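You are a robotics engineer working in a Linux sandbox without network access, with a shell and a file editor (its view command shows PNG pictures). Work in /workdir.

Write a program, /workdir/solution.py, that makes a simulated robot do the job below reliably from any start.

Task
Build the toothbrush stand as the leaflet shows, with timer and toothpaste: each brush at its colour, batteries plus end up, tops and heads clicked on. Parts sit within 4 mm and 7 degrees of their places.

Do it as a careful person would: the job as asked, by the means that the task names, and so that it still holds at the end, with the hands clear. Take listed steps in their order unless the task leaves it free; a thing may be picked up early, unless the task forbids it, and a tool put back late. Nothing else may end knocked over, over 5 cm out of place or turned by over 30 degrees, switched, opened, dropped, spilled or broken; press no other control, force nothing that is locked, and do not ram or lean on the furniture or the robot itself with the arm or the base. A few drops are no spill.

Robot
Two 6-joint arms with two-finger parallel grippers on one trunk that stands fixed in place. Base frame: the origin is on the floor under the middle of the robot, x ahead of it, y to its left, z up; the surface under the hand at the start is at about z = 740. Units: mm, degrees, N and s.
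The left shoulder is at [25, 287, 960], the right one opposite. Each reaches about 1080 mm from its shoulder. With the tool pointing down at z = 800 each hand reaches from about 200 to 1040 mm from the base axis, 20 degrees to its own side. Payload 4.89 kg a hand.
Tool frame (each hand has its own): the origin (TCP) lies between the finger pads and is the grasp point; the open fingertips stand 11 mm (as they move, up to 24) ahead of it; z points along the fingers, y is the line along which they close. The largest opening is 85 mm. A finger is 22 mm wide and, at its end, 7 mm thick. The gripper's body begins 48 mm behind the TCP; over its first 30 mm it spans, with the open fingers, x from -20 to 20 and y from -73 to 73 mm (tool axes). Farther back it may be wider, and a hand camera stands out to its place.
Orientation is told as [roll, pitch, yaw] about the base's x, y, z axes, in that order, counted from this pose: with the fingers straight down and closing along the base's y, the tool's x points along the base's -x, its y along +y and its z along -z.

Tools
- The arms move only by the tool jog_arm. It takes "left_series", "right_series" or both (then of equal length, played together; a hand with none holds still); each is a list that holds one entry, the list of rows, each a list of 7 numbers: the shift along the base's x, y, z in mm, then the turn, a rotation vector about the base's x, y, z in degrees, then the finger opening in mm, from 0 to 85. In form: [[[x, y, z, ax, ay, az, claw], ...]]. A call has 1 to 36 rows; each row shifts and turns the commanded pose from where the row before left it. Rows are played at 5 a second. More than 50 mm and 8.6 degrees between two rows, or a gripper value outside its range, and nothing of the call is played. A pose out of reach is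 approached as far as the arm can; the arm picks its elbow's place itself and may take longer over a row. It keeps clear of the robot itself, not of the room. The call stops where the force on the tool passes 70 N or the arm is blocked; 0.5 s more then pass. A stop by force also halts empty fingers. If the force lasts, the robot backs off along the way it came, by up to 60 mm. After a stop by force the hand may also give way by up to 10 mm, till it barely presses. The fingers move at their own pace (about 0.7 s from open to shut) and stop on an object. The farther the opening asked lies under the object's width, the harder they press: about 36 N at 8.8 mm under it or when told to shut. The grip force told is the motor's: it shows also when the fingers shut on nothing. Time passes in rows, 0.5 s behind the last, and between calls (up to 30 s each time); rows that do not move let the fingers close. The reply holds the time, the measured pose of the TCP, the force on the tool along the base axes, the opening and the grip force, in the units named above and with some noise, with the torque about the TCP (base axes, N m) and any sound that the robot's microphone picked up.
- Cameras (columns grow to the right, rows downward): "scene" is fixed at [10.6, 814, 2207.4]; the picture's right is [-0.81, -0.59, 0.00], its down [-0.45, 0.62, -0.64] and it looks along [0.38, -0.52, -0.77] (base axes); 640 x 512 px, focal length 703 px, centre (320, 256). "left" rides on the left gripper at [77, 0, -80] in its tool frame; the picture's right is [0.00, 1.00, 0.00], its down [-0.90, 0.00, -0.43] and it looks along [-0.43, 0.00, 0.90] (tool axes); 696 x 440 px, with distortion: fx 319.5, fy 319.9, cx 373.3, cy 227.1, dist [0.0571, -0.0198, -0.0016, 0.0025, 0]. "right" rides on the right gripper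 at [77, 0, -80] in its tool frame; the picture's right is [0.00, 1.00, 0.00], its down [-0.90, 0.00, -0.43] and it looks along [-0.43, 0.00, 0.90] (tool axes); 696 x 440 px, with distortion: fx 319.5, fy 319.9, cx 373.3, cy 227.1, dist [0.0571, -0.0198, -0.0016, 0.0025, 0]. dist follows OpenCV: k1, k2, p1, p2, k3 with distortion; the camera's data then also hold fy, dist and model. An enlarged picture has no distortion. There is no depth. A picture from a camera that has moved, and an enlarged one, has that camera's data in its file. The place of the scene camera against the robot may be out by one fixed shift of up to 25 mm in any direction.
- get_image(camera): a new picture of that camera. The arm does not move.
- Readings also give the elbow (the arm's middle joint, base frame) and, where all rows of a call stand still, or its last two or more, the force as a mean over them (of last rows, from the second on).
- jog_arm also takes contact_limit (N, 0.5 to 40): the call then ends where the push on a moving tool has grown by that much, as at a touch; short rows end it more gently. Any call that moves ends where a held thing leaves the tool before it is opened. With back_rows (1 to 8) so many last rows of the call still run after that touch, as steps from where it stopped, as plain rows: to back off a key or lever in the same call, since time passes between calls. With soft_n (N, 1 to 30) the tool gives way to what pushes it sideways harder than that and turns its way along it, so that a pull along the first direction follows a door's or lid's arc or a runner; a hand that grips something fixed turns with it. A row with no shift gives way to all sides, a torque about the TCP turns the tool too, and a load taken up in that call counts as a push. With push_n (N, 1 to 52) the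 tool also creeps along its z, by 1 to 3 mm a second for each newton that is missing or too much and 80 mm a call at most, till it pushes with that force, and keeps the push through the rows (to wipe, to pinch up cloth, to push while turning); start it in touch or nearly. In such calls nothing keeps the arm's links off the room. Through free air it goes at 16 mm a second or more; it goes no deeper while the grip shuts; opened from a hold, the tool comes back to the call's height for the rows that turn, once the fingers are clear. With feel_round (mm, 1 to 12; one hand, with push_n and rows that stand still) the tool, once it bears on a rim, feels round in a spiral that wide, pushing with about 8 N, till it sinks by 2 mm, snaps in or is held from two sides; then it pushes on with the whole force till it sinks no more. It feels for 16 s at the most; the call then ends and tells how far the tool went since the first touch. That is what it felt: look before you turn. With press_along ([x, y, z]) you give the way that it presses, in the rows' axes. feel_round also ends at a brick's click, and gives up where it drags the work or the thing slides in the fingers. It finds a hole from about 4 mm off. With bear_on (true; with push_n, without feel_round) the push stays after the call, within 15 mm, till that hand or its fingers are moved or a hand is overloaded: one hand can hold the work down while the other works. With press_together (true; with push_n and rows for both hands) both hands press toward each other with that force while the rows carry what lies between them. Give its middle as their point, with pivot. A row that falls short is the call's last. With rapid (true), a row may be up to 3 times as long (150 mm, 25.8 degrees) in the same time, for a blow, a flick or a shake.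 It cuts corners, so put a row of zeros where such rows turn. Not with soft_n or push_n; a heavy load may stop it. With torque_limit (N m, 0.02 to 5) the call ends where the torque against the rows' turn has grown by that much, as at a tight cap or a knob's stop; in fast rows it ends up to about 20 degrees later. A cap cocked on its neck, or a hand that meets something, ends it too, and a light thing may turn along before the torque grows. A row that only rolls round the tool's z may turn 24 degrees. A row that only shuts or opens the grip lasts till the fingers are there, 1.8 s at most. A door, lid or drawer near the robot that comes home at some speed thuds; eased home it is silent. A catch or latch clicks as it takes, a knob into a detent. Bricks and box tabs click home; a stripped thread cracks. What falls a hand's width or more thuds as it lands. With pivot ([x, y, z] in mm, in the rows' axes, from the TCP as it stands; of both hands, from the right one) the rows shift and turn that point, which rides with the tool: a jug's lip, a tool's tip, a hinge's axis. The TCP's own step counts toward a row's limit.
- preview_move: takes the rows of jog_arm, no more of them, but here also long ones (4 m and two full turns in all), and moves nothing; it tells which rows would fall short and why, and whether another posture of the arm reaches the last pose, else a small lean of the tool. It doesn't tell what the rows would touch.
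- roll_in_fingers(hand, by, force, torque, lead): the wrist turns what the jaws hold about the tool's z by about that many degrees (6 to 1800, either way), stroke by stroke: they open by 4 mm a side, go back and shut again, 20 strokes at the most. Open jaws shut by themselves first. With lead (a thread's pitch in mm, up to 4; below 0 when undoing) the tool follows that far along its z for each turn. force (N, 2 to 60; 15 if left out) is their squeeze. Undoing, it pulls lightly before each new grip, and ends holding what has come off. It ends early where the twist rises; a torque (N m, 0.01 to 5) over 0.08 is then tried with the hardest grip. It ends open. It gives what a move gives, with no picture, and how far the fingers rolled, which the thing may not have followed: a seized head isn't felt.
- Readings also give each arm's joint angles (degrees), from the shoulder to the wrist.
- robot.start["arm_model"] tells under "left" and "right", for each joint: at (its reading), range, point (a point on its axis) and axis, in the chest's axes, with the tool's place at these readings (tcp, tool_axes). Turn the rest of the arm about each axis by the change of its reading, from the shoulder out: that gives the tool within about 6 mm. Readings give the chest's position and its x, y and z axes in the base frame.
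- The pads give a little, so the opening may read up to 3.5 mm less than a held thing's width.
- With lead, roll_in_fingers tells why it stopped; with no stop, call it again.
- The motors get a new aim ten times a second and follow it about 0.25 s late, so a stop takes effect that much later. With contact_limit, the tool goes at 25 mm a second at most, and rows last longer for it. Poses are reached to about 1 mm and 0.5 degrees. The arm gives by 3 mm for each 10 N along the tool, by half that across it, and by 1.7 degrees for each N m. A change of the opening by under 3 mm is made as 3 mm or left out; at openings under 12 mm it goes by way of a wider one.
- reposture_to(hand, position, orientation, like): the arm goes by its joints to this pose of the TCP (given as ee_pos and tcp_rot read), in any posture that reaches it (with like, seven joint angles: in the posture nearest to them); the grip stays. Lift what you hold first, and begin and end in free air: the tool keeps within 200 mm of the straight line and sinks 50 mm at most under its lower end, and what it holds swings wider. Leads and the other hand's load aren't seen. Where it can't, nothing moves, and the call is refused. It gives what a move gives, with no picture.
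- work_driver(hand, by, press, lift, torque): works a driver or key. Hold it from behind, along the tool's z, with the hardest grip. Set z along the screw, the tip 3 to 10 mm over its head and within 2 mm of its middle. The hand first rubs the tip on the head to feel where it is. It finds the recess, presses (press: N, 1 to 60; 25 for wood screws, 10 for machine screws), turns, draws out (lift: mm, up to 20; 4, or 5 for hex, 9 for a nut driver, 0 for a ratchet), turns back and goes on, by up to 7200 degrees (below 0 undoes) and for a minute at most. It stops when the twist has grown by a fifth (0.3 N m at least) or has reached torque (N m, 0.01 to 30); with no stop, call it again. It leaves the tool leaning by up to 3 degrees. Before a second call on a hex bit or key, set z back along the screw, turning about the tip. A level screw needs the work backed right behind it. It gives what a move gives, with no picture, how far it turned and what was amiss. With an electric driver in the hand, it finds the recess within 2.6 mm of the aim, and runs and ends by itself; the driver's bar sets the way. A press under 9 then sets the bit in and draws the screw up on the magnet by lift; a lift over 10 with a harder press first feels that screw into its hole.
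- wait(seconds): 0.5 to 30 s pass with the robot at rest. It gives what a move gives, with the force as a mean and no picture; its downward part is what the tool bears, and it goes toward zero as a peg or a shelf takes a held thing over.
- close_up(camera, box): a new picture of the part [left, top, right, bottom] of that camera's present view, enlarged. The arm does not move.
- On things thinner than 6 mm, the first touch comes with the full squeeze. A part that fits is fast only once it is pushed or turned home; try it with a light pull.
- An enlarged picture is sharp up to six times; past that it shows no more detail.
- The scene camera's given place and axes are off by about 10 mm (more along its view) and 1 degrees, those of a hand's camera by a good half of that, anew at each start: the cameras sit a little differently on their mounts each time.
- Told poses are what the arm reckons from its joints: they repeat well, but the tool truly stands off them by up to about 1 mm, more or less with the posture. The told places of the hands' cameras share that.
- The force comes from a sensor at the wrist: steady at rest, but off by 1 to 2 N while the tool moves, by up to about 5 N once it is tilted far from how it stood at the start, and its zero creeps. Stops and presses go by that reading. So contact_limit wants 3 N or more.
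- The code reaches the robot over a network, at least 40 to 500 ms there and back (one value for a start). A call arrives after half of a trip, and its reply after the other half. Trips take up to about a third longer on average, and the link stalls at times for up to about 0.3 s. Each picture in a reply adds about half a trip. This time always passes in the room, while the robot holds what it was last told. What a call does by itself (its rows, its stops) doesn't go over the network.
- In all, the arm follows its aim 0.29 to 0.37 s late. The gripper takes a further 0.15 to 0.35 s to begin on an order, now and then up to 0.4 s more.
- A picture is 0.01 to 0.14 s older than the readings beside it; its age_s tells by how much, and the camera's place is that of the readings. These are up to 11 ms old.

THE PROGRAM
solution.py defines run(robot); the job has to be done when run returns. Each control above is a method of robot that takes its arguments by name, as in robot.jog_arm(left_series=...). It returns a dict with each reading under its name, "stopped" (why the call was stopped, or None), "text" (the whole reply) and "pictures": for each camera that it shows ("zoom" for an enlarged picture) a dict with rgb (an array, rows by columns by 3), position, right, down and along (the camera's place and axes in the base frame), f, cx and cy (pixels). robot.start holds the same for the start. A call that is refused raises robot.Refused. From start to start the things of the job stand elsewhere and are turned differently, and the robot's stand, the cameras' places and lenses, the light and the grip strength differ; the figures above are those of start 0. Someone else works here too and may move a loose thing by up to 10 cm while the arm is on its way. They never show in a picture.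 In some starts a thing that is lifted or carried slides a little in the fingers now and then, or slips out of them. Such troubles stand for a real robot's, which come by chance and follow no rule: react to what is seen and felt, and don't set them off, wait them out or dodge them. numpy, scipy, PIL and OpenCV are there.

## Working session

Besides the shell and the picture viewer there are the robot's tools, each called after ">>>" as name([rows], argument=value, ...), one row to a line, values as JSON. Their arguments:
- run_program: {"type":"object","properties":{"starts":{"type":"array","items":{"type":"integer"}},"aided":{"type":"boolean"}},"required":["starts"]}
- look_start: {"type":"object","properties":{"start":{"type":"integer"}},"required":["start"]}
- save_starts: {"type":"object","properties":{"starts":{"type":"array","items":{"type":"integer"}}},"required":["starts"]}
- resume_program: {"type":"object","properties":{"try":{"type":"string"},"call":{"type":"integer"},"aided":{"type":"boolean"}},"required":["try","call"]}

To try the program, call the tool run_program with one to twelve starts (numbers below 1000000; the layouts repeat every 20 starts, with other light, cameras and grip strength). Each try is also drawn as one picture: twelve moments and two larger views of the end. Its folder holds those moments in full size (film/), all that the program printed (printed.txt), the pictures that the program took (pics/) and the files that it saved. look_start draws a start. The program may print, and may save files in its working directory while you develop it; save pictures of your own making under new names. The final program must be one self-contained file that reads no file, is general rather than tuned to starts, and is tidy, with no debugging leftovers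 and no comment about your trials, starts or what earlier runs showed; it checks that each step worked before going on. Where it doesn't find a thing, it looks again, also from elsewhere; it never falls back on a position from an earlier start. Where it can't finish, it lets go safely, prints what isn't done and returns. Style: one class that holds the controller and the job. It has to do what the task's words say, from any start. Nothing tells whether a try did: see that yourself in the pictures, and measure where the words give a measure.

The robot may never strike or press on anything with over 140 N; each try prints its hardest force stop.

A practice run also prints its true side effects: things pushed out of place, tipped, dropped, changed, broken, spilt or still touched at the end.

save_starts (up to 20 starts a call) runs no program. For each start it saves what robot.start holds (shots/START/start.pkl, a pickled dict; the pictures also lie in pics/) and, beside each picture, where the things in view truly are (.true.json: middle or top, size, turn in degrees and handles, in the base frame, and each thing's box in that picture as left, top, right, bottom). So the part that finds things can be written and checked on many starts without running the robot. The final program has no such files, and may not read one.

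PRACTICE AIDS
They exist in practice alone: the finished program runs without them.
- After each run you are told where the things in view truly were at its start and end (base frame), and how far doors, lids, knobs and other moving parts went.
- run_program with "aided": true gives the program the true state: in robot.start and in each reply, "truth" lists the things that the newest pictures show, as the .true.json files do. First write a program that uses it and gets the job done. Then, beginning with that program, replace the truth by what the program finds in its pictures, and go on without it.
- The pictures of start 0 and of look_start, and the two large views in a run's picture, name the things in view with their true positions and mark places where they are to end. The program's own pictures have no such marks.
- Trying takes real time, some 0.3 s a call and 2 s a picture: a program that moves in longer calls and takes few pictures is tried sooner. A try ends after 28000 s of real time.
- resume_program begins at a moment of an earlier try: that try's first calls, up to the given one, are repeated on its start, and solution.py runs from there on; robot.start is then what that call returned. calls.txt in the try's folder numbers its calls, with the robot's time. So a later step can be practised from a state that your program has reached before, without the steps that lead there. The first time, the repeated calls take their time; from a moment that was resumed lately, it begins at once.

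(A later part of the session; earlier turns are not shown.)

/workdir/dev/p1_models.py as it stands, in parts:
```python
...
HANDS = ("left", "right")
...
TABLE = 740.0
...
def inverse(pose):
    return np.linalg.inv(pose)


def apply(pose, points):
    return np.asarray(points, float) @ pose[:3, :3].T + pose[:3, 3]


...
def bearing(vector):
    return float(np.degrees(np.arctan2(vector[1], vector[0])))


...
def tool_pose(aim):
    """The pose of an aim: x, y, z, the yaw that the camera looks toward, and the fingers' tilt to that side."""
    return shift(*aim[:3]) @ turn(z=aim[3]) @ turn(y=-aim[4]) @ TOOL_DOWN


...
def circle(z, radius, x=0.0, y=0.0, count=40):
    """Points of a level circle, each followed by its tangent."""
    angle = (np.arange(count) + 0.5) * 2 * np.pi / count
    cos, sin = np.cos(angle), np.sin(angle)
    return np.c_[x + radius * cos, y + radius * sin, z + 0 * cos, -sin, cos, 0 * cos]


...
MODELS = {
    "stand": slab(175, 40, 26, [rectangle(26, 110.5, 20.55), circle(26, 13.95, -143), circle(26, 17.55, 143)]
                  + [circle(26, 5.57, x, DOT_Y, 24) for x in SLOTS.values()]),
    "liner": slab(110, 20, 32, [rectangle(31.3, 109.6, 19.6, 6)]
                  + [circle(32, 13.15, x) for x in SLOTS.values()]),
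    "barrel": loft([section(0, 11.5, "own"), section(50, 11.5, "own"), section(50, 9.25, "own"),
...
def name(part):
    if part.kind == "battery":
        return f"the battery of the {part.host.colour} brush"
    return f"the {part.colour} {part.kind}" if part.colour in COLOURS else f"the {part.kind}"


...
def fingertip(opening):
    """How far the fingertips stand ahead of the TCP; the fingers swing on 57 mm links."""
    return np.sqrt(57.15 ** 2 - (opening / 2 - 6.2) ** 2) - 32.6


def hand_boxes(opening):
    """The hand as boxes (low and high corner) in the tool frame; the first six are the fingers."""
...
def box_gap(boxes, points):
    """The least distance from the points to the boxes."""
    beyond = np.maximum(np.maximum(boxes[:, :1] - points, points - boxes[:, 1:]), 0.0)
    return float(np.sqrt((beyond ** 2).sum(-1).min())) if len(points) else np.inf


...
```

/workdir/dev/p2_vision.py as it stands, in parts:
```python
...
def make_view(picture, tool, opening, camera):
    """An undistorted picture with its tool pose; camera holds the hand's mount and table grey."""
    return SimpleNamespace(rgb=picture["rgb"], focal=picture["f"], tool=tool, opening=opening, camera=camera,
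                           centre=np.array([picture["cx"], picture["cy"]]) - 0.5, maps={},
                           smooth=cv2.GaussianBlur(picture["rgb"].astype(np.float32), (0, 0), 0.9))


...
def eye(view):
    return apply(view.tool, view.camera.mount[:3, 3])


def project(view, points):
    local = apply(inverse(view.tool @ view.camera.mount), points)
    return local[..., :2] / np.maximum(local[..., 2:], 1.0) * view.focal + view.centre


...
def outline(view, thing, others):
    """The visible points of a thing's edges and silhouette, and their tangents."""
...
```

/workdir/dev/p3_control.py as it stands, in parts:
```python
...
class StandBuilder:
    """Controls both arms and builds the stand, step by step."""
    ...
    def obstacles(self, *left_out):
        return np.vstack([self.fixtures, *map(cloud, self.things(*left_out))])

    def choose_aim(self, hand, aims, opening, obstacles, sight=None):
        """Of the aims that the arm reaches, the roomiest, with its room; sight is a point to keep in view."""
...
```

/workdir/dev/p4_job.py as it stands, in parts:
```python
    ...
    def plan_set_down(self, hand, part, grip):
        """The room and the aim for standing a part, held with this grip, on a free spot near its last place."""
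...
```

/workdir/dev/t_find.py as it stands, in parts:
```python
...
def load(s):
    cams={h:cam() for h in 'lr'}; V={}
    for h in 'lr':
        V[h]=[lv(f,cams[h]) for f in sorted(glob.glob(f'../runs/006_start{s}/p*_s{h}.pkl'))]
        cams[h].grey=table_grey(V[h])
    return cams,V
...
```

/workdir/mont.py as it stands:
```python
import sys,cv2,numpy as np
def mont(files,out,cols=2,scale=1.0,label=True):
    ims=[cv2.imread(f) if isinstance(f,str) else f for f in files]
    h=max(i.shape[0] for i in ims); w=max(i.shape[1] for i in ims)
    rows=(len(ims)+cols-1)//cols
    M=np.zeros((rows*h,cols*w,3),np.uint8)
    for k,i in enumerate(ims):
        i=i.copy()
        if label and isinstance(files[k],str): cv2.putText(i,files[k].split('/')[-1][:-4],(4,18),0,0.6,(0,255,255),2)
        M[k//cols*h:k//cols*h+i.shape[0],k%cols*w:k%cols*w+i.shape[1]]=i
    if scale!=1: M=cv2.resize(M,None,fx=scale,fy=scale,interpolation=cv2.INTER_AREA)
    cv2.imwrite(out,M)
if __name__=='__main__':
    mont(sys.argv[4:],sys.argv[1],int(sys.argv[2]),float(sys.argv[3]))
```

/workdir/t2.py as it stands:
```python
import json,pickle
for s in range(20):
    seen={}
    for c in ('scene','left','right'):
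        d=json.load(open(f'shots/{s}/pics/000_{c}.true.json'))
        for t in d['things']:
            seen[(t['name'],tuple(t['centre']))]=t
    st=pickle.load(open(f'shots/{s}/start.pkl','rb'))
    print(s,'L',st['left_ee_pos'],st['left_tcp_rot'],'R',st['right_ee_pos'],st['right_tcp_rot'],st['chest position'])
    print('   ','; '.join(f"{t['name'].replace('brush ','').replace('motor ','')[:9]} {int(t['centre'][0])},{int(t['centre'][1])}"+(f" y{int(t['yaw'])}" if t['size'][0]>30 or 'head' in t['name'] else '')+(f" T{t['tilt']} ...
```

```bash
cd /workdir; cat dev/hooks.py dev/mk.py dev/off.py last.sh; ls runs | tail -30
```

```text
# ================= dev hooks (not part of the final program)
import pickle as _pk, time as _tm, base64 as _b64, traceback as _tb, zlib as _zl
np.set_printoptions(precision=2, suppress=True, linewidth=220)
_S = SimpleNamespace(b=None, n=0, calls=0, quiet=False)
_OPT = dict(save_views=True, stop_after=None, state=None, verbose=True)
class _Robot:
    def __init__(s, r): s.r = r; s.start = r.start; s.Refused = r.Refused; s.truth = r.start.get('truth')
    def __getattr__(s, name):
        def call(**kw):
            r = getattr(s.r, name)(**kw); _S.calls += 1
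            if r.get('truth'): s.truth = r['truth']
            if name == 'jog_arm' and _OPT['verbose']:
                h = 'left' if 'left_series' in kw else 'right'; rows = np.array(kw[h + '_series'][0])
                opts = {k: v for k, v in kw.items() if not k.endswith('series')}
                known = ('left_', 'right_', 'chest', 'clock', 'left joints', 'right joints', 'stops so far', 'stopped', 'truth')
                extra = ' | '.join(l for l in r['text'].split('\n') if l.strip() and not l.startswith(known))[:200]
                if opts or r['stopped'] or extra or not rows[:, :6].any() or _OPT['verbose'] > 1:
                    print(f"   #{_S.calls} t{r['clock']} {h[0]} n{len(rows)} d{rows[:, :3].sum(0)} {opts or ''} -> {r[h+'_ee_pos']} {r[h+'_tcp_rot']} F{r[h+'_force']} o{r[h+'_opening']}/{r[h+'_gripper_force']}", extra, (r['stopped'] or '')[:95])
            return r
        return call
def _dump(v): return dict(rgb=v.rgb, f=v.focal, cx=v.centre[0] + .5, cy=v.centre[1] + .5, tcp=v.tool[:3, 3], R=v.tool[:3, :3], opening=v.opening, hand=[h for h in HANDS if _S.b.cameras[h] is v.camera][0])
def _bare(t): return dict(kind=t.kind, colour=t.colour, pose=None if t.pose is None else t.pose.copy())
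_fit = fit_edges
def fit_edges(views, thing, spread, pivot=None, others=(), reach=3.0):
    before = _bare(thing); share = _fit(views, thing, spread, pivot, others, reach)
    import sys; who = sys._getframe(1).f_code.co_name
    if who in ('calibrate', 'search_part', 'evidence', 'judge') or (who == 'measure_grip' and spread[2] > 1): return share
    v = views[0]; im = np.ascontiguousarray(v.rgb[..., ::-1]).copy()
    for q in project(v, outline(v, thing, others)[0]): cv2.circle(im, tuple(np.round(q * 16).astype(int)), 9, (255, 0, 255), -1, cv2.LINE_AA, 4)
    tag = f"f{_S.n:03d}_{who}_{thing.kind}_{thing.colour}"; _S.n += 1
    cv2.imwrite(tag + '.jpg', im, [1, 92])
    if _OPT['save_views']: _pk.dump(dict(view=_dump(v), mount=v.camera.mount, grey=v.camera.grey, before=before, after=_bare(thing), spread=spread, pivot=pivot, others=[_bare(o) for o in others], reach=reach), open(tag + '.pkl', 'wb'))
    d = difference(thing.pose, before['pose']); tr = ''
    cand = [t for t in _S.b.robot.truth or [] if thing.kind in t['name'] and (thing.colour not in COLOURS or thing.colour in t['name'])]
    if cand:
        t = min(cand, key=lambda t: np.linalg.norm(middle(thing) - t['centre'])); tr = f"vs truth {middle(thing) - t['centre']} yaw {bearing(thing.pose[:3,0]):.1f}/{t['yaw']} tilt {lean(thing.pose):.1f}/{t['tilt']}"
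    print(f"  {tag} share {share:.2f} moved {d} at {thing.pose[:3,3]} {tr}")
    return share
_cal = calibrate
def calibrate(views, stand, table):
    q = _cal(views, stand, table); m = difference(views[0].camera.mount, mount_pose(np.zeros(6)))
    print('  calibrate', len(views), 'q %.2f' % q, 'mount', m, 'stand', stand.pose[:3, 3], '%.2f' % bearing(stand.pose[:3, 0])); return q
def _state(b):
    return dict(cams={h: vars(c) for h, c in b.cameras.items()}, things=[(t.pose, t.fitted) for t in [b.stand, *b.parts]],
                rest={k: v for k, v in vars(b).items() if k not in ('robot', 'readings', 'arms', 'chest', 'cameras', 'stand', 'liner', 'parts', 'held')},
                held=[t is b.held for t in b.parts], arms=b.arms, chest=b.chest, pics={h: b.robot.start['pictures'][h] | dict(rgb=np.zeros((440, 696, 0))) for h in HANDS}, calls=_S.calls, n=_S.n, readings={k: v for k, v in b.readings.items() if k.startswith(HANDS + ('chest', 'clock'))})
def _wrap(name, pre=None, post=None):
    f = getattr(StandBuilder, name)
    def g(s, *a, **k):
        if pre: pre(s, *a, **k)
        r = f(s, *a, **k)
        if post: post(s, r, *a, **k)
        return r
    setattr(StandBuilder, name, g)
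def _pre_take(s, part):
    if _OPT['stop_after'] is not None and [p is part for p in s.parts].index(True) > _OPT['stop_after']: raise SystemExit
    print(f"== take {part.kind} {part.colour} call {_S.calls} t {s.readings['clock']} wall {_tm.time() - _S.t0:.0f}")
    _pk.dump(_state(s), open(f'state_{_S.calls}.pkl', 'wb'))
def _pre_search(s, views, wanted, *a, **k):
    if _OPT['save_views']: _pk.dump(dict(views=[_dump(v) for v in views], state=_state(s), wanted=[[p is w for p in s.parts].index(True) for w in wanted], truth=s.robot.start.get('truth')), open(f'search_{_S.calls}.pkl', 'wb'))
def _post_search(s, r, views, wanted, *a, **k):
    print('  found', '; '.join(f"{p.kind[:4]} {(p.colour or '')[:3]} " + ('NONE' if p.pose is None else f"{middle(p)[0]:.0f},{middle(p)[1]:.0f}" + ('L' if lean(p.pose) > 20 else '')) for p in wanted))
def _post_grip(s, r, hand, view):
    print('  grip', apply(s.grip, [0, 0, 0]), 'axis', s.grip[:3, 2] * 57.3, 'x', s.grip[:3, 0] * 57.3)
_wrap('measure_grip', None, _post_grip); _wrap('take', _pre_take); _wrap('search', _pre_search, _post_search)
_init = StandBuilder.__init__
def _init2(s, robot):
    st = _OPT['state'] and _pk.loads(_zl.decompress(_b64.b64decode(_OPT['state'])))
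    if st: robot.start = {**st['readings'], **robot.start, 'arm_model': st['arms'], 'pictures': {h: p | dict(rgb=np.zeros((440, 696, 3), np.uint8)) for h, p in st['pics'].items()}}
    _init(s, robot); _S.b = s
    if st:
        for h in HANDS: vars(s.cameras[h]).update(st['cams'][h])
        for t, (pose, fitted) in zip([s.stand, *s.parts], st['things']): t.pose, t.fitted = pose, fitted
        vars(s).update(st['rest']); s.held = next((t for t, h in zip(s.parts, st['held']) if h), None); _S.calls, _S.n = st['calls'], st['n']
StandBuilder.__init__ = _init2
_run = run
def run(robot):
    _S.t0 = _tm.time()
    try: _run(_Robot(robot))
    except SystemExit: print('stopped early')
    except Exception: _tb.print_exc(file=__import__('sys').stdout)
    print('wall', round(_tm.time() - _S.t0), '\n' * 3 + ' ' * 2500)
#!/usr/bin/env python
"""mk.py [final] [stop=N] [state=file] [verbose=N] [views=0]"""
import sys,os,base64,zlib
H=os.path.dirname(os.path.abspath(__file__))
s=''.join(open(f'{H}/{p}.py').read() for p in ('p1_models','p2_vision','p3_control','p4_job'))
if 'final' not in sys.argv:
    s+=open(H+'/hooks.py').read()
    for a in sys.argv[1:]:
        k,v=a.split('=')
        if k=='stop': s+=f"_OPT['stop_after']={v}\n"
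        if k=='verbose': s+=f"_OPT['verbose']={v}\n"
        if k=='views': s+=f"_OPT['save_views']={v}\n"
        if k=='state': s+=f"_OPT['state']={base64.b64encode(zlib.compress(open(v,'rb').read()))!r}\n"
        if k=='add': s+=open(v).read()
open(H+'/../solution.py','w').write(s); compile(s,'solution.py','exec')
import pickle,glob,json,sys,time,os
H=os.path.dirname(os.path.abspath(__file__))
exec(open(H+'/p1_models.py').read()+open(H+'/p2_vision.py').read())
np.set_printoptions(precision=2,suppress=True,linewidth=200)
NS=SimpleNamespace
def cam(): return NS(mount=mount_pose(np.zeros(6)),grey=np.array([120.,120,120]))
def lv(f,c):
    d=pickle.load(open(f,'rb')); T=np.eye(4); T[:3,:3]=d['R']; T[:3,3]=d['tcp']
    return make_view(d,T,d['opening'],c)
def thing(kind,colour=None,pose=None): return NS(kind=kind,colour=colour,model=MODELS[kind],pose=pose)
def draw(v,things,z=1,others=()):
    im=cv2.resize(v.rgb[...,::-1],None,fx=z,fy=z,interpolation=cv2.INTER_CUBIC)
    for t in things:
        if t.pose is None: continue
        for q in project(v,outline(v,t,others)[0]):
            cv2.circle(im,tuple(np.round(((q+.5)*z-.5)*16).astype(int)),10,(255,0,255),-1,cv2.LINE_AA,4)
    return im
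def grey(vs): return np.median(np.vstack([v.rgb[120:280,100:600].reshape(-1,3) for v in vs]),0).astype(float)
def vw(d,c):
    T=np.eye(4); T[:3,:3]=d['R']; T[:3,3]=d['tcp']; return make_view(d,T,d['opening'],c)
def lf(f):
    d=pickle.load(open(f,'rb')); c=NS(mount=d['mount'],grey=d['grey']); v=vw(d['view'],c)
    mk=lambda b: thing(b['kind'],b['colour'],b['pose'])
    return NS(view=v,before=mk(d['before']),after=mk(d['after']),spread=d['spread'],pivot=d['pivot'],others=[mk(o) for o in d['others']],reach=d['reach'])
#!/bin/bash
d=${1:-$(ls -d /workdir/runs/* | tail -1)}; echo $d
grep -v '^ *$' $d/printed.txt | sed -e 's/stopped in row \([0-9]*\) ([a-z]* hand): the force on the tool changed by as much.*/TOUCH row \1/' -e "s/{'contact_limit': \([0-9.]*\)}/cl\1/" -e 's/  */ /g' | cut -c1-${W:-200}
002_start7
003_start7
004_start7
005_start7
006_start0
006_start11
006_start14
006_start18
006_start19
006_start2
006_start3
006_start5
006_start6
006_start8
007_start7
008_start7
009_start7
010_start7
011_start7
012_start7
013_start7
014_start2
015_start2
```

```bash
cd /workdir; ls runs/015_start2 | head -80; ls runs/015_start2/film; ./last.sh | tail -30; python t2.py | head -40
```

```text
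calls.txt
f000_confirm_liner_None.jpg
f000_confirm_liner_None.pkl
f001_measure_grip_liner_None.jpg
f001_measure_grip_liner_None.pkl
f002_measure_host_stand_None.jpg
f002_measure_host_stand_None.pkl
f003_fit_liner_None.jpg
f003_fit_liner_None.pkl
f004_confirm_barrel_red.jpg
f004_confirm_barrel_red.pkl
f005_measure_grip_barrel_red.jpg
f005_measure_grip_barrel_red.pkl
f006_measure_host_liner_None.jpg
f006_measure_host_liner_None.pkl
f007_fit_barrel_red.jpg
f007_fit_barrel_red.pkl
f008_confirm_barrel_yellow.jpg
f008_confirm_barrel_yellow.pkl
f009_measure_grip_barrel_yellow.jpg
f009_measure_grip_barrel_yellow.pkl
f010_measure_host_liner_None.jpg
f010_measure_host_liner_None.pkl
f011_fit_barrel_yellow.jpg
f011_fit_barrel_yellow.pkl
f012_confirm_barrel_green.jpg
f012_confirm_barrel_green.pkl
f013_measure_grip_barrel_green.jpg
f013_measure_grip_barrel_green.pkl
f014_measure_host_liner_None.jpg
f014_measure_host_liner_None.pkl
f015_fit_barrel_green.jpg
f015_fit_barrel_green.pkl
f016_confirm_barrel_blue.jpg
f016_confirm_barrel_blue.pkl
f017_measure_grip_barrel_blue.jpg
f017_measure_grip_barrel_blue.pkl
f018_measure_host_liner_None.jpg
f018_measure_host_liner_None.pkl
f019_fit_barrel_blue.jpg
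f019_fit_barrel_blue.pkl
f020_confirm_battery_purple.jpg
f020_confirm_battery_purple.pkl
f021_measure_grip_battery_purple.jpg
f021_measure_grip_battery_purple.pkl
f022_measure_host_barrel_red.jpg
f022_measure_host_barrel_red.pkl
f023_fit_battery_purple.jpg
f023_fit_battery_purple.pkl
f024_confirm_battery_purple.jpg
f024_confirm_battery_purple.pkl
f025_measure_grip_battery_purple.jpg
f025_measure_grip_battery_purple.pkl
f026_measure_host_barrel_yellow.jpg
f026_measure_host_barrel_yellow.pkl
f027_fit_battery_purple.jpg
f027_fit_battery_purple.pkl
f028_confirm_battery_purple.jpg
f028_confirm_battery_purple.pkl
f029_measure_grip_battery_purple.jpg
f029_measure_grip_battery_purple.pkl
f030_measure_host_barrel_green.jpg
f030_measure_host_barrel_green.pkl
f031_fit_battery_purple.jpg
f031_fit_battery_purple.pkl
f032_confirm_battery_purple.jpg
f032_confirm_battery_purple.pkl
f033_measure_grip_battery_purple.jpg
f033_measure_grip_battery_purple.pkl
f034_measure_host_barrel_blue.jpg
f034_measure_host_barrel_blue.pkl
f035_fit_battery_purple.jpg
f035_fit_battery_purple.pkl
f036_confirm_top_red.jpg
f036_confirm_top_red.pkl
f037_measure_grip_top_red.jpg
f037_measure_grip_top_red.pkl
f038_measure_host_barrel_red.jpg
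f038_measure_host_barrel_red.pkl
f039_fit_top_red.jpg
00_0s.png
01_35s.png
02_63s.png
03_102s.png
04_146s.png
05_185s.png
06_260s.png
07_326s.png
08_449s.png
09_622s.png
10_691s.png
11_783s.png
== take top green call 271 t 616.0 wall 378
 f046_confirm_top_green share 0.85 moved [ 0.45 0.35 0. 0. -0. 0.08] at [ 688.51 -271.55 751.5 ] 
the green top: there is no room to stand it up
 #277 t629.4 r n1 d[0. 0. 0.] -> [694.3, -311.6, 898.7] [0.2, 19.9, 0.1] F[1.6, 1.1, 1.0] o39.2/0.1 
 found top gre 674,-311L
== take top green call 287 t 646.6 wall 400
 f047_confirm_top_green share 0.85 moved [ 0.09 0.2 0. 0. -0. 0.14] at [ 688.4 -271.66 751.5 ] 
the green top: there is no room to stand it up
 #293 t660.4 r n1 d[0. 0. 0.] -> [694.9, -310.7, 897.9] [0.0, 20.0, 0.1] F[0.8, 0.7, 0.6] o38.8/0.0 
 found top gre 674,-311L
== take top green call 303 t 677.4 wall 423
 f048_confirm_top_green share 0.85 moved [ 0.45 0.38 0. 0. -0. 0.08] at [ 688.68 -271.75 751.5 ] 
the green top: there is no room to stand it up
 #309 t690.5 r n1 d[0. 0. 0.] -> [695.0, -311.6, 898.5] [-0.1, 20.1, 0.1] F[0.5, 0.4, 0.8] o39.2/0.0 
 found top gre 674,-311L
== take top green call 319 t 707.6 wall 445
 f049_confirm_top_green share 0.84 moved [ 0.41 -0.31 0. 0. -0. -0.02] at [ 688.59 -271.9 751.5 ] 
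the green top: there is no room to stand it up
 #325 t720.6 r n1 d[0. 0. 0.] -> [695.0, -311.0, 898.2] [0.1, 20.0, -0.1] F[0.8, 0.9, 1.0] o38.8/0.0 
 found top gre 674,-311L
== take top green call 335 t 737.8 wall 468
 f050_confirm_top_green share 0.84 moved [ 0.53 0.06 0. 0. -0. 0.01] at [ 688.64 -271.73 751.5 ] 
the green top: there is no room to stand it up
 #341 t751.0 r n1 d[0. 0. 0.] -> [695.3, -310.8, 898.8] [-0.1, 20.1, 0.1] F[0.6, 0.8, 0.8] o39.2/0.0 
 found top gre 674,-311L
== take top green call 351 t 768.1 wall 490
 f051_confirm_top_green share 0.82 moved [ 0.51 0.14 0. 0. -0. 0.01] at [ 688.8 -271.63 751.5 ] 
the green top: there is no room to stand it up
 #357 t781.5 r n1 d[0. 0. 0.] -> [695.4, -310.9, 898.5] [0.0, 20.1, 0.1] F[0.2, 0.1, 0.8] o39.2/0.1 
wall 501 
0 L [538.3, 155.7, 987.1] [0.0, 0.0, 0.0] R [673.7, -417.3, 1076.6] [0.0, 0.0, 0.0] [-0.1, -0.2, 960.0]
    stone sta 695,-113 y62; white lin 525,-223 y-92; red barre 810,176; battery 562,144; yellow ba 486,-49; battery 540,74; green bar 635,174; battery 677,164; blue barr 890,264; battery 620,253; sand time 584,206; mint toot 525,-445 y151; red top 593,-391 T91; red head 810,-526 y-71; yellow to 664,-637 T91; yellow he 796,-484 y-71 {752.0, 739.0, 740.0}
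1 L [660.8, 216.2, 1031.2] [0.0, 0.0, 0.1] R [601.2, -323.8, 1037.5] [0.0, 0.0, 0.0] [0.2, 0.0, 960.0]
    stone sta 560,-17 y-88; white lin 398,19 y94; red barre 401,317; battery 542,219; yellow ba 443,234; battery 372,177; green bar 640,56; battery 393,254; blue barr 466,14; battery 630,480; sand time 433,185; mint toot 401,-226 y162; red top 446,-312 T91; red head 648,-408 y-88; yellow to 465,-551 T91; yellow he 646,-365 y-88 {752.0, 739.0, 740.0}
2 L [556.2, 71.2, 1019.2] [0.0, 0.0, 0.0] R [692.8, -413.8, 1049.4] [0.0, 0.0, 0.0] [-0.2, -0.2, 959.9]
    stone sta 525,-99 y-91; white lin 425,-180 y86; red barre 654,100; battery 601,312; yellow ba 659,34; battery 603,-38; green bar 494,161; battery 838,135; blue barr 736,55; battery 614,273; sand time 435,-30; mint toot 498,-332 y2; red top 600,-316; red head 727,-531 y-82; yellow to 590,-622 T91; yellow he 721,-488 y-82 {752.0, 739.0, 740.0}
3 L [572.4, 192.7, 1019.0] [0.0, 0.0, 0.0] R [633.1, -227.3, 1021.5] [0.1, 0.0, 0.0] [0.1, 0.0, 960.0]
    stone sta 573,-5 y-45; white lin 363,-76 y-93; red barre 372,273; battery 624,520; yellow ba 537,218; battery 584,176; green bar 338,177; battery 597,481; blue barr 323,370; battery 445,281; sand time 397,201; mint toot 323,-314 y-31; red top 580,-348 T91; red head 690,-381 y-83; yellow to 530,-510 T91; yellow he 685,-337 y-83 {752.0, 739.0, 740.0}
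4 L [549.3, 111.3, 1089.0] [0.0, 0.0, 0.1] R [582.0, -328.3, 1074.4] [0.0, 0.0, 0.0] [0.1, 0.0, 959.9]
    stone sta 497,-89 y-86; white lin 393,-140 y92; red barre 623,387; battery 514,298; yellow ba 756,159; battery 400,253; green bar 323,-58; battery 609,-13; blue barr 702,201; battery 653,1; sand time 533,246; mint toot 362,-361 y49; red top 505,-419 T91; red head 661,-481 y-58; yellow to 568,-564 T91; yellow he 637,-443 y-58 {752.0, 739.0, 740.0}
5 L [539.9, 150.7, 1028.8] [0.0, 0.0, 0.0] R [524.5, -363.6, 1052.9] [0.0, 0.0, 0.1] [-0.3, -0.1, 960.1]
    stone sta 633,-86 y91; white lin 518,-219 y-96; red barre 789,18; battery 785,108; yellow ba 848,20; battery 771,58; green bar 515,144; battery 613,211; blue barr 673,229; battery 488,-64; sand time 559,149; mint toot 508,-390 y97; red top 641,-481 T91; red head 718,-483 y-121; yellow to 587,-582 T91; yellow he 741,-445 y-121 {752.0, 739.0, 740.0}
6 L [562.8, 219.7, 1060.1] [0.0, 0.0, 0.0] R [627.9, -183.2, 1042.4] [0.0, 0.0, 0.0] [-0.2, 0.1, 960.0]
    stone sta 631,38 y-69; white lin 468,-50 y-89; red barre 736,447; battery 443,508; yellow ba 767,165; battery 523,376; green bar 581,404; battery 492,132; blue barr 428,369; battery 768,52; sand time 497,210; mint toot 461,-306 y123; red top 609,-313; red head 694,-392 y-124; yellow to 617,-502 T91; yellow he 718,-356 y-124 {752.0, 739.0, 740.0}
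7 L [553.8, 87.7, 1073.9] [0.0, 0.0, 0.0] R [538.3, -291.8, 1091.6] [0.0, 0.0, 0.0] [-0.0, 0.0, 959.9]
    stone sta 543,-55 y-90; white lin 379,-28 y-90; red barre 688,-19; battery 530,347; yellow ba 648,119; battery 496,281; green bar 471,387; battery 709,359; blue barr 370,212; battery 662,404; sand time 438,51; mint toot 410,-198 y25; red top 441,-335 T91; red head 672,-440 y-106; yellow to 435,-410 T91; yellow he 684,-397 y-106 {752.0, 739.0, 740.0}
8 L [682.0, 414.1, 997.0] [0.0, -0.1, -0.1] R [538.2, -157.1, 1025.2] [0.0, 0.0, 0.0] [-0.0, -0.2, 959.8]
    stone sta 537,38 y-85; white lin 419,-182 y92; red barre 488,253; battery 692,362; yellow ba 579,484; battery 533,391; green bar 417,172; battery 449,391; blue barr 663,202; battery 656,-36; sand time 401,111; mint toot 362,-233 y-81; red top 538,-315 T91; red head 621,-345 y-91; yellow to 522,-457 T91; yellow he 622,-301 y-91 {752.0, 739.0, 740.0}
9 L [579.1, 324.8, 1002.0] [0.0, 0.0, 0.0] R [599.3, -165.2, 989.9] [0.2, 0.0, -0.2] [0.1, -0.0, 960.0]
    stone sta 543,-5 y-90; white lin 425,-81 y-69; red barre 687,176; battery 552,234; yellow ba 514,312; battery 691,-7; green bar 449,206; battery 614,75; blue barr 533,453; battery 761,354; sand time 367,236; mint toot 395,-347 y171; red top 596,-316 T91; red head 660,-418 y-89; yellow to 465,-492 T91; yellow he 659,-374 y-89 {752.0, 739.0, 740.0}
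10 L [516.7, 217.2, 1081.1] [0.0, 0.0, 0.0] R [495.6, -334.7, 1075.1] [0.0, 0.0, 0.0] [-0.1, 0.0, 960.0]
    stone sta 548,7 y-102; white lin 406,-25 y-99; red barre 682,181; battery 480,340; yellow ba 342,210; battery 690,-20; green bar 503,261; battery 404,314; blue barr 670,42; battery 441,195; sand time 318,108; mint toot 390,-217 y130; red top 381,-330 T91; red head 609,-395 y-119; yellow to 487,-501 T91; yellow he 630,-356 y-119 {752.0, 739.0, 740.0}
11 L [599.8, 132.1, 990.3] [0.0, -0.1, 0.0] R [606.2, -436.1, 1034.1] [0.0, 0.0, -0.1] [-0.1, 0.1, 960.1]
    stone sta 632,-98 y-92; white lin 748,45 y92; red barre 886,401; battery 604,167; yellow ba 525,17; battery 825,51; green bar 518,263; battery 642,311; blue barr 513,448; battery 831,0; sand time 518,178; mint toot 536,-243 y-121; red top 504,-379 T91; red head 754,-473 y-95; yellow to 660,-495 T91; yellow he 758,-430 y-95 {752.0, 739.0, 740.0}
12 L [509.4, 234.3, 1066.4] [0.0, 0.0, 0.0] R [505.8, -241.7, 1047.8] [0.1, 0.0, 0.0] [0.0, 0.0, 960.0]
    stone sta 733,8 y-84; white lin 539,-123 y71; red barre 580,80; battery 649,216; yellow ba 542,262; battery 744,212; green bar 667,342; battery 751,508; blue barr 808,250; battery 589,422; sand time 604,216; mint toot 476,-288 y-75; red top 515,-371 T91; red head 772,-350 y-78; yellow to 566,-481 T91; yellow he 763,-307 y-78 {752.0, 739.0, 740.0}
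13 L [576.1, 188.6, 1059.5] [0.0, 0.0, 0.0] R [499.8, -329.9, 1021.1] [0.0, 0.1, 0.0] [0.2, -0.0, 960.1]
    stone sta 467,-24 y-88; white lin 366,-35 y-96; red barre 369,113; battery 525,198; yellow ba 310,164; battery 362,153; green bar 417,331; battery 428,243; blue barr 590,16; battery 466,413; sand time 306,22; mint toot 412,-249 y31; red top 522,-389 T91; red head 626,-454 y-87; yellow to 462,-546 T91; yellow he 624,-410 y-87 {752.0, 739.0, 740.0}
14 L [603.4, 464.2, 1077.9] [0.0, 0.0, 0.0] R [554.4, -81.9, 985.8] [0.0, 0.0, 0.0] [0.1, -0.0, 959.9]
    stone sta 573,47 y-96; white lin 440,-7 y-71; red barre 469,210; battery 384,198; yellow ba 613,499; battery 392,301; green bar 513,519; battery 661,168; blue barr 725,440; battery 672,204; sand time 468,315; mint toot 377,-245 y9; red top 488,-296 T91; red head 673,-339 y-78; yellow to 471,-392 T91; yellow he 664,-295 y-78 {752.0, 739.0, 740.0}
15 L [502.6, 248.8, 1089.1] [0.0, 0.0, 0.0] R [674.2, -177.1, 1030.7] [0.0, -0.1, 0.0] [-0.0, -0.1, 960.0]
    stone sta 571,66 y-89; white lin 479,45 y-89; red barre 561,419; battery 561,379; yellow ba 664,97; battery 771,-31; green bar 520,372; battery 594,325; blue barr 745,489; battery 775,132; sand time 417,130; mint toot 458,-120 y155; red top 491,-232 T91; red head 707,-257 y-89; yellow to 524,-372 T91; yellow he 706,-213 y-89 {752.0, 739.0, 740.0}
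16 L [525.0, 196.6, 1056.9] [0.0, 0.0, 0.0] R [685.4, -387.1, 991.8] [0.0, 0.0, 0.0] [0.1, -0.0, 960.0]
    stone sta 687,-28 y-71; white lin 511,-121 y82; red barre 560,90; battery 621,452; yellow ba 847,146; battery 629,331; green bar 823,345; battery 846,17; blue barr 592,258; battery 888,53; sand time 496,78; mint toot 478,-283 y173; red top 611,-346 T91; red head 709,-459 y-123; yellow to 616,-496 T91; yellow he 733,-422 y-123 {752.0, 739.0, 740.0}
17 L [643.4, 70.8, 1010.2] [0.0, 0.0, 0.1] R [545.9, -350.9, 1081.7] [0.0, 0.0, 0.0] [0.1, -0.2, 960.0]
    stone sta 485,-84 y-87; white lin 369,-102 y-96; red barre 523,153; battery 393,211; yellow ba 651,101; battery 413,174; green bar 394,278; battery 646,-145; blue barr 609,-38; battery 608,-211; sand time 383,56; mint toot 363,-327 y-7; red top 481,-412 T91; red head 618,-490 y-63; yellow to 420,-519 T91; yellow he 598,-451 y-63 {752.0, 739.0, 740.0}
18 L [601.3, 226.8, 1042.7] [0.0, 0.0, 0.0] R [580.9, -248.3, 1070.6] [0.0, 0.0, 0.0] [-0.3, 0.1, 960.0]
    stone sta 573,-29 y-95; white lin 424,-83 y-72; red barre 467,128; battery 380,99; yellow ba 544,183; battery 738,67; green bar 415,187; battery 746,11; blue barr 756,231; battery 517,355; sand time 367,333; mint toot 409,-241 y148; red top 499,-337 T91; red head 674,-429 y-91; yellow to 537,-498 T91; yellow he 675,-385 y-91 {752.0, 737.0, 739.0, 740.0}
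19 L [558.7, 45.8, 1063.7] [0.0, 0.0, 0.0] R [547.0, -511.4, 1054.2] [0.0, 0.1, 0.1] [-0.1, 0.1, 959.9]
    stone sta 680,-149 y93; white lin 505,-210 y102; red barre 502,-61; battery 699,342; yellow ba 579,137; battery 585,221; green bar 816,-146; battery 759,103; blue barr 779,-99; battery 581,75; sand time 519,19; mint toot 434,-421 y3; red top 604,-479 T91; red head 750,-555 y-103; yellow to 514,-561 T91; yellow he 761,-512 y-103 {752.0, 739.0, 740.0}
```

>>> look_start(start=2)

```text
clock: 0.0
left_ee_pos: [556.2, 71.2, 1019.2]
left_tcp_rot: [0.0, 0.0, 0.0]
left_force: [0.0, 0.0, 0.0]
left_ft_torque: [0.0, 0.0, 0.0]
left_opening: 85.2
left_gripper_force: 0.1
left_joint angles: [22.3, 15.7, 0.0, 90.3, 106.0, 90.0, 22.4]
left_elbow: [163.1, 370.1, 1369.0]
right_ee_pos: [692.8, -413.8, 1049.4]
right_tcp_rot: [0.0, 0.0, 0.0]
right_force: [0.0, 0.0, 0.0]
right_ft_torque: [0.0, 0.0, 0.0]
right_opening: 85.2
right_gripper_force: 0.1
right_joint angles: [-11.7, 18.3, 0.0, 82.3, 100.6, 90.0, -11.6]
right_elbow: [192.1, -439.9, 1363.9]
chest position: [-0.2, -0.2, 959.9]
chest axes: [[1.0, 0.0, 0.0], [0.0, 1.0, 0.0], [0.0, 0.0, 1.0]]
pictures: runs/016_start2/pics/000_scene.png, runs/016_start2/pics/000_right.png, runs/016_start2/pics/000_left.png
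```

```bash
cd /workdir; python mont.py /tmp/m.png 2 1.0 runs/016_start2/pics/000_scene.png runs/015_start2/film/11_783s.png runs/015_start2/f046_confirm_top_green.jpg runs/016_start2/pics/000_right.png; ls runs/015_start2/*.png runs/015_start2/*.pkl | grep -v '/f0'
```

```text
runs/015_start2/film.png
runs/015_start2/search_287.pkl
runs/015_start2/search_303.pkl
runs/015_start2/search_319.pkl
runs/015_start2/search_335.pkl
runs/015_start2/search_351.pkl
runs/015_start2/state_106.pkl
runs/015_start2/state_121.pkl
runs/015_start2/state_136.pkl
runs/015_start2/state_151.pkl
runs/015_start2/state_167.pkl
runs/015_start2/state_183.pkl
runs/015_start2/state_198.pkl
runs/015_start2/state_218.pkl
runs/015_start2/state_236.pkl
runs/015_start2/state_271.pkl
runs/015_start2/state_287.pkl
runs/015_start2/state_303.pkl
runs/015_start2/state_319.pkl
runs/015_start2/state_335.pkl
runs/015_start2/state_351.pkl
runs/015_start2/state_69.pkl
runs/015_start2/state_90.pkl
```

View /tmp/m.png

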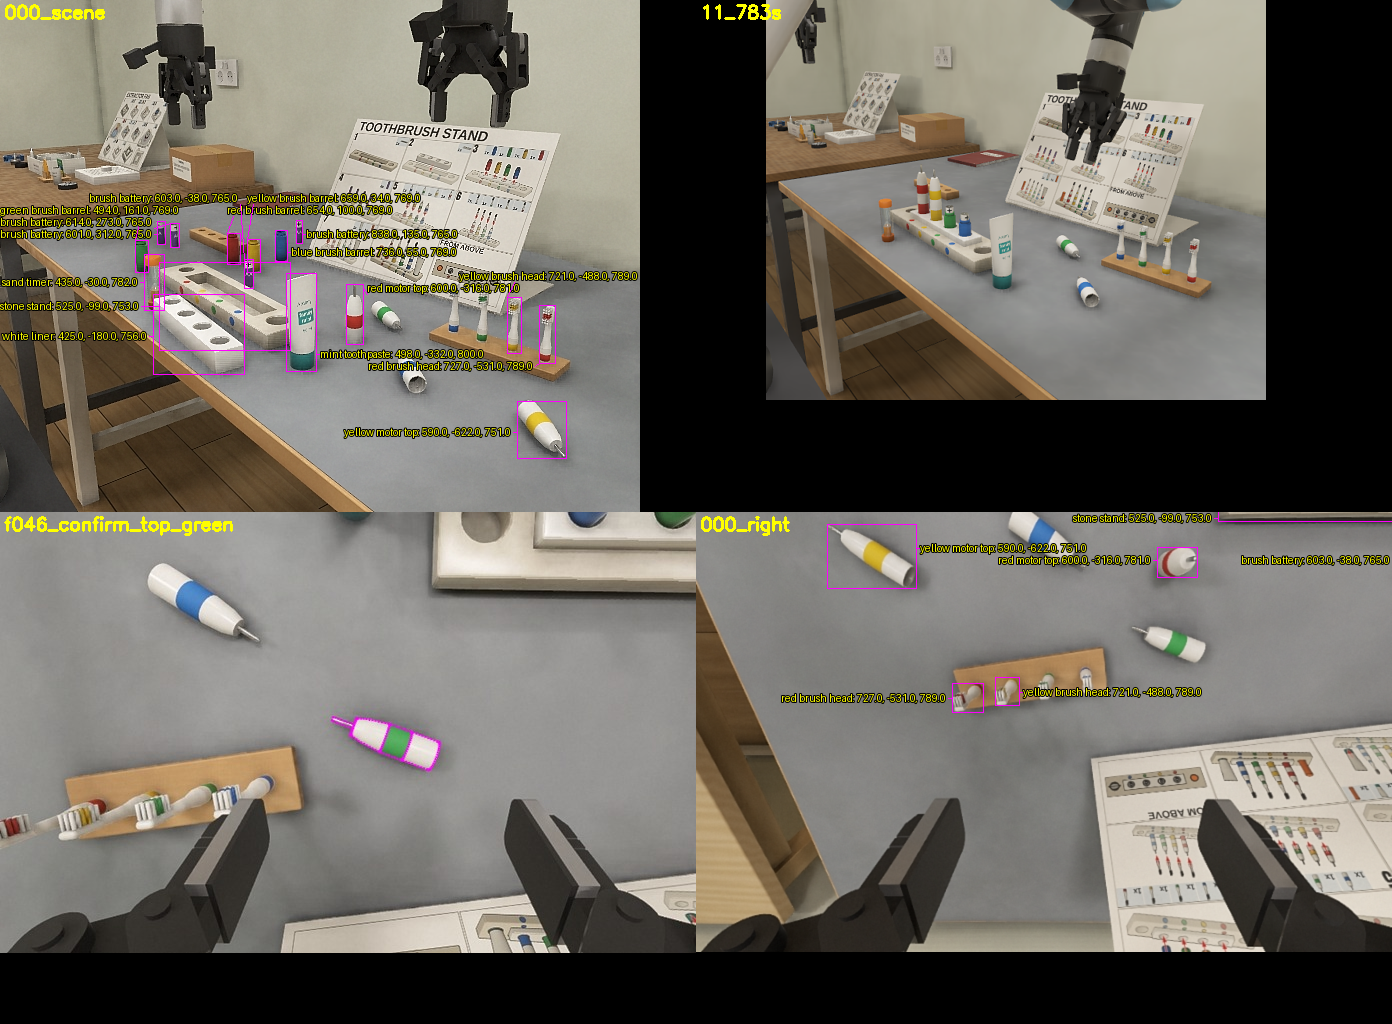

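```bash
cd /workdir/dev; cat > offb.py <<'E'
"""offline builder from a saved state: b = builder(statefile or dict)"""
import pickle,glob,json,sys,time,os
H=os.path.dirname(os.path.abspath(__file__))
exec(''.join(open(f'{H}/{p}.py').read() for p in ('p1_models','p2_vision','p3_control','p4_job')))
np.set_printoptions(precision=2,suppress=True,linewidth=200)
NS=SimpleNamespace
def builder(st):
    if isinstance(st,str): st=pickle.load(open(st,'rb'))
    robot=NS(start={**st['readings'],'arm_model':st['arms'],'pictures':{h:p|dict(rgb=np.zeros((440,696,3),np.uint8)) for h,p in st['pics'].items()}},Refused=KeyError)
    s=StandBuilder(robot)
    for h in HANDS: vars(s.cameras[h]).update(st['cams'][h])
    for t,(pose,fitted) in zip([s.stand,*s.parts],st['things']): t.pose,t.fitted=pose,fitted
    vars(s).update(st['rest']); s.held=next((t for t,h in zip(s.parts,st['held']) if h),None)
    return s
def vw(d,c):
    T=np.eye(4); T[:3,:3]=d['R']; T[:3,3]=d['tcp']; return make_view(d,T,d['opening'],c)
def lsearch(f):
    d=pickle.load(open(f,'rb')); b=builder(d['state'])
    return b,[vw(v,b.cameras[v['hand']]) for v in d['views']],[b.parts[i] for i in d['wanted']],d['truth']
def draw(v,things,z=1,others=()):
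    im=cv2.resize(v.rgb[...,::-1],None,fx=z,fy=z,interpolation=cv2.INTER_CUBIC)
    for t in things:
        if t.pose is None: continue
        for q in project(v,outline(v,t,others)[0]):
            cv2.circle(im,tuple(np.round(((q+.5)*z-.5)*16).astype(int)),10,(255,0,255),-1,cv2.LINE_AA,4)
    return im
def lf(f):
    d=pickle.load(open(f,'rb')); c=NS(mount=d['mount'],grey=d['grey']); v=vw(d['view'],c)
    mk=lambda b: NS(kind=b['kind'],colour=b['colour'],model=MODELS[b['kind']],pose=b['pose'])
    return NS(view=v,before=mk(d['before']),after=mk(d['after']),spread=d['spread'],pivot=d['pivot'],others=[mk(o) for o in d['others']],reach=d['reach'])
E
cat > /tmp/t.py <<'E'
exec(open('/workdir/dev/offb.py').read().replace("os.path.dirname(os.path.abspath(__file__))","'/workdir/dev'"))
b=builder('/workdir/runs/015_start2/state_287.pkl')
part=b.parts[11]; print(name(part),part.pose)
hand='right'; opening=39
for tilt in (-55,-45,-35,-25,-15,0,15,25,35,45):
    heading = bearing(part.pose[:3, 2]) + (0 if tilt < 0 else 180)
    corner = np.array([np.copysign(11, tilt), 0, fingertip(opening - 16)])
    spot = np.r_[apply(part.pose, [0, 0, 22])[:2], TABLE + 2.5]
    aim = np.r_[spot - apply(tool_pose([0, 0, 0, heading, tilt]), corner), heading, tilt]
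    t=time.time()
    room, a = b.choose_aim(hand, [aim], opening, b.obstacles(part))
    r2=b.plan_set_down(hand, part, inverse(tool_pose(aim)) @ part.pose)
    print(tilt,aim,room,box_gap(hand_boxes(opening),apply(inverse(tool_pose(aim)),b.obstacles(part))),r2,time.time()-t)
print(b.arms['right'])
E
python /tmp/t.py
```

```text
the green top [[   0.01    0.94   -0.34  688.31]
 [   0.02   -0.34   -0.94 -271.86]
 [  -1.      0.     -0.02  751.5 ]
 [   0.      0.      0.      1.  ]]
-55 [ 676.14 -305.31  765.45 -110.    -55.  ] -1.0 0.0 (15.0, array([ 666.84, -298.23,  775.35,  -60.  ,   36.  ])) 0.10442996025085449
-45 [ 677.57 -301.37  767.46 -110.    -45.  ] -1.0 0.0 (15.0, array([ 674.12, -294.34,  771.12,  -90.  ,   46.  ])) 0.08668947219848633
-35 [ 679.1  -297.16  768.72 -110.    -35.  ] -1.0 13.192587580089958 (-1.0, None) 0.9754948616027832
-25 [ 680.69 -292.81  769.18 -110.    -25.  ] 15.0 31.788305563444286 (-1.0, None) 1.5795867443084717
-15 [ 682.27 -288.46  768.82 -110.    -15.  ] 15.0 43.361743159780985 (-1.0, None) 1.5888757705688477
0 [ 684.55 -282.19  766.8    70.      0.  ] 15.0 42.170354215756184 (-1.0, None) 1.5743448734283447
15 [ 682.27 -288.46  768.82   70.     15.  ] 15.0 32.886244725165824 (-1.0, None) 1.6018474102020264
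25 [ 680.69 -292.81  769.18   70.     25.  ] 15.0 31.78830556344423 (-1.0, None) 1.564446210861206
35 [ 679.1  -297.16  768.72   70.     35.  ] -1.0 13.192587580089958 (15.0, array([ 682.96, -295.53,  766.62,   60.  ,  -56.  ])) 0.08318567276000977
45 [ 677.57 -301.37  767.46   70.     45.  ] -1.0 0.0 (15.0, array([ 688.42, -302.6 ,  771.12,   30.  ,  -46.  ])) 0.08425164222717285
{'at': [-11.65, 18.27, 0.0, 82.31, 100.57, 90.01, -11.63], 'range': [[-170.0, 170.0], [-95.0, 112.0], [0.0, 0.0], [2.0, 164.0], [-66.0, 273.0], [-170.0, 170.0], [-175.0, 175.0]], 'point': [[60.0, -420.0, 0.0], [87.9, -284.8, 0.0], [87.9, -284.8, 0.0], [191.9, -440.0, 403.6], [569.3, -517.9, 331.6], [594.9, -393.5, 331.6], [692.8, -413.7, 231.6]], 'axis': [[0.0, 0.0, 1.0], [0.2019, 0.9794, 0.0], [0.0, 0.0, 0.0], [0.2019, 0.9794, 0.0], [-0.2019, -0.9794, 0.0], [-0.9794, 0.2019, 0.0002], [-0.0003, -0.0001, -1.0]], 'slides': [False, False, False, False, False, False, False], 'tcp': [692.8, -413.7, 89.5], 'tool_axes': [[-1.0, 0.0003, 0.0003], [0.0003, 1.0, -0.0001], [-0.0003, -0.0001, -1.0]]}
```

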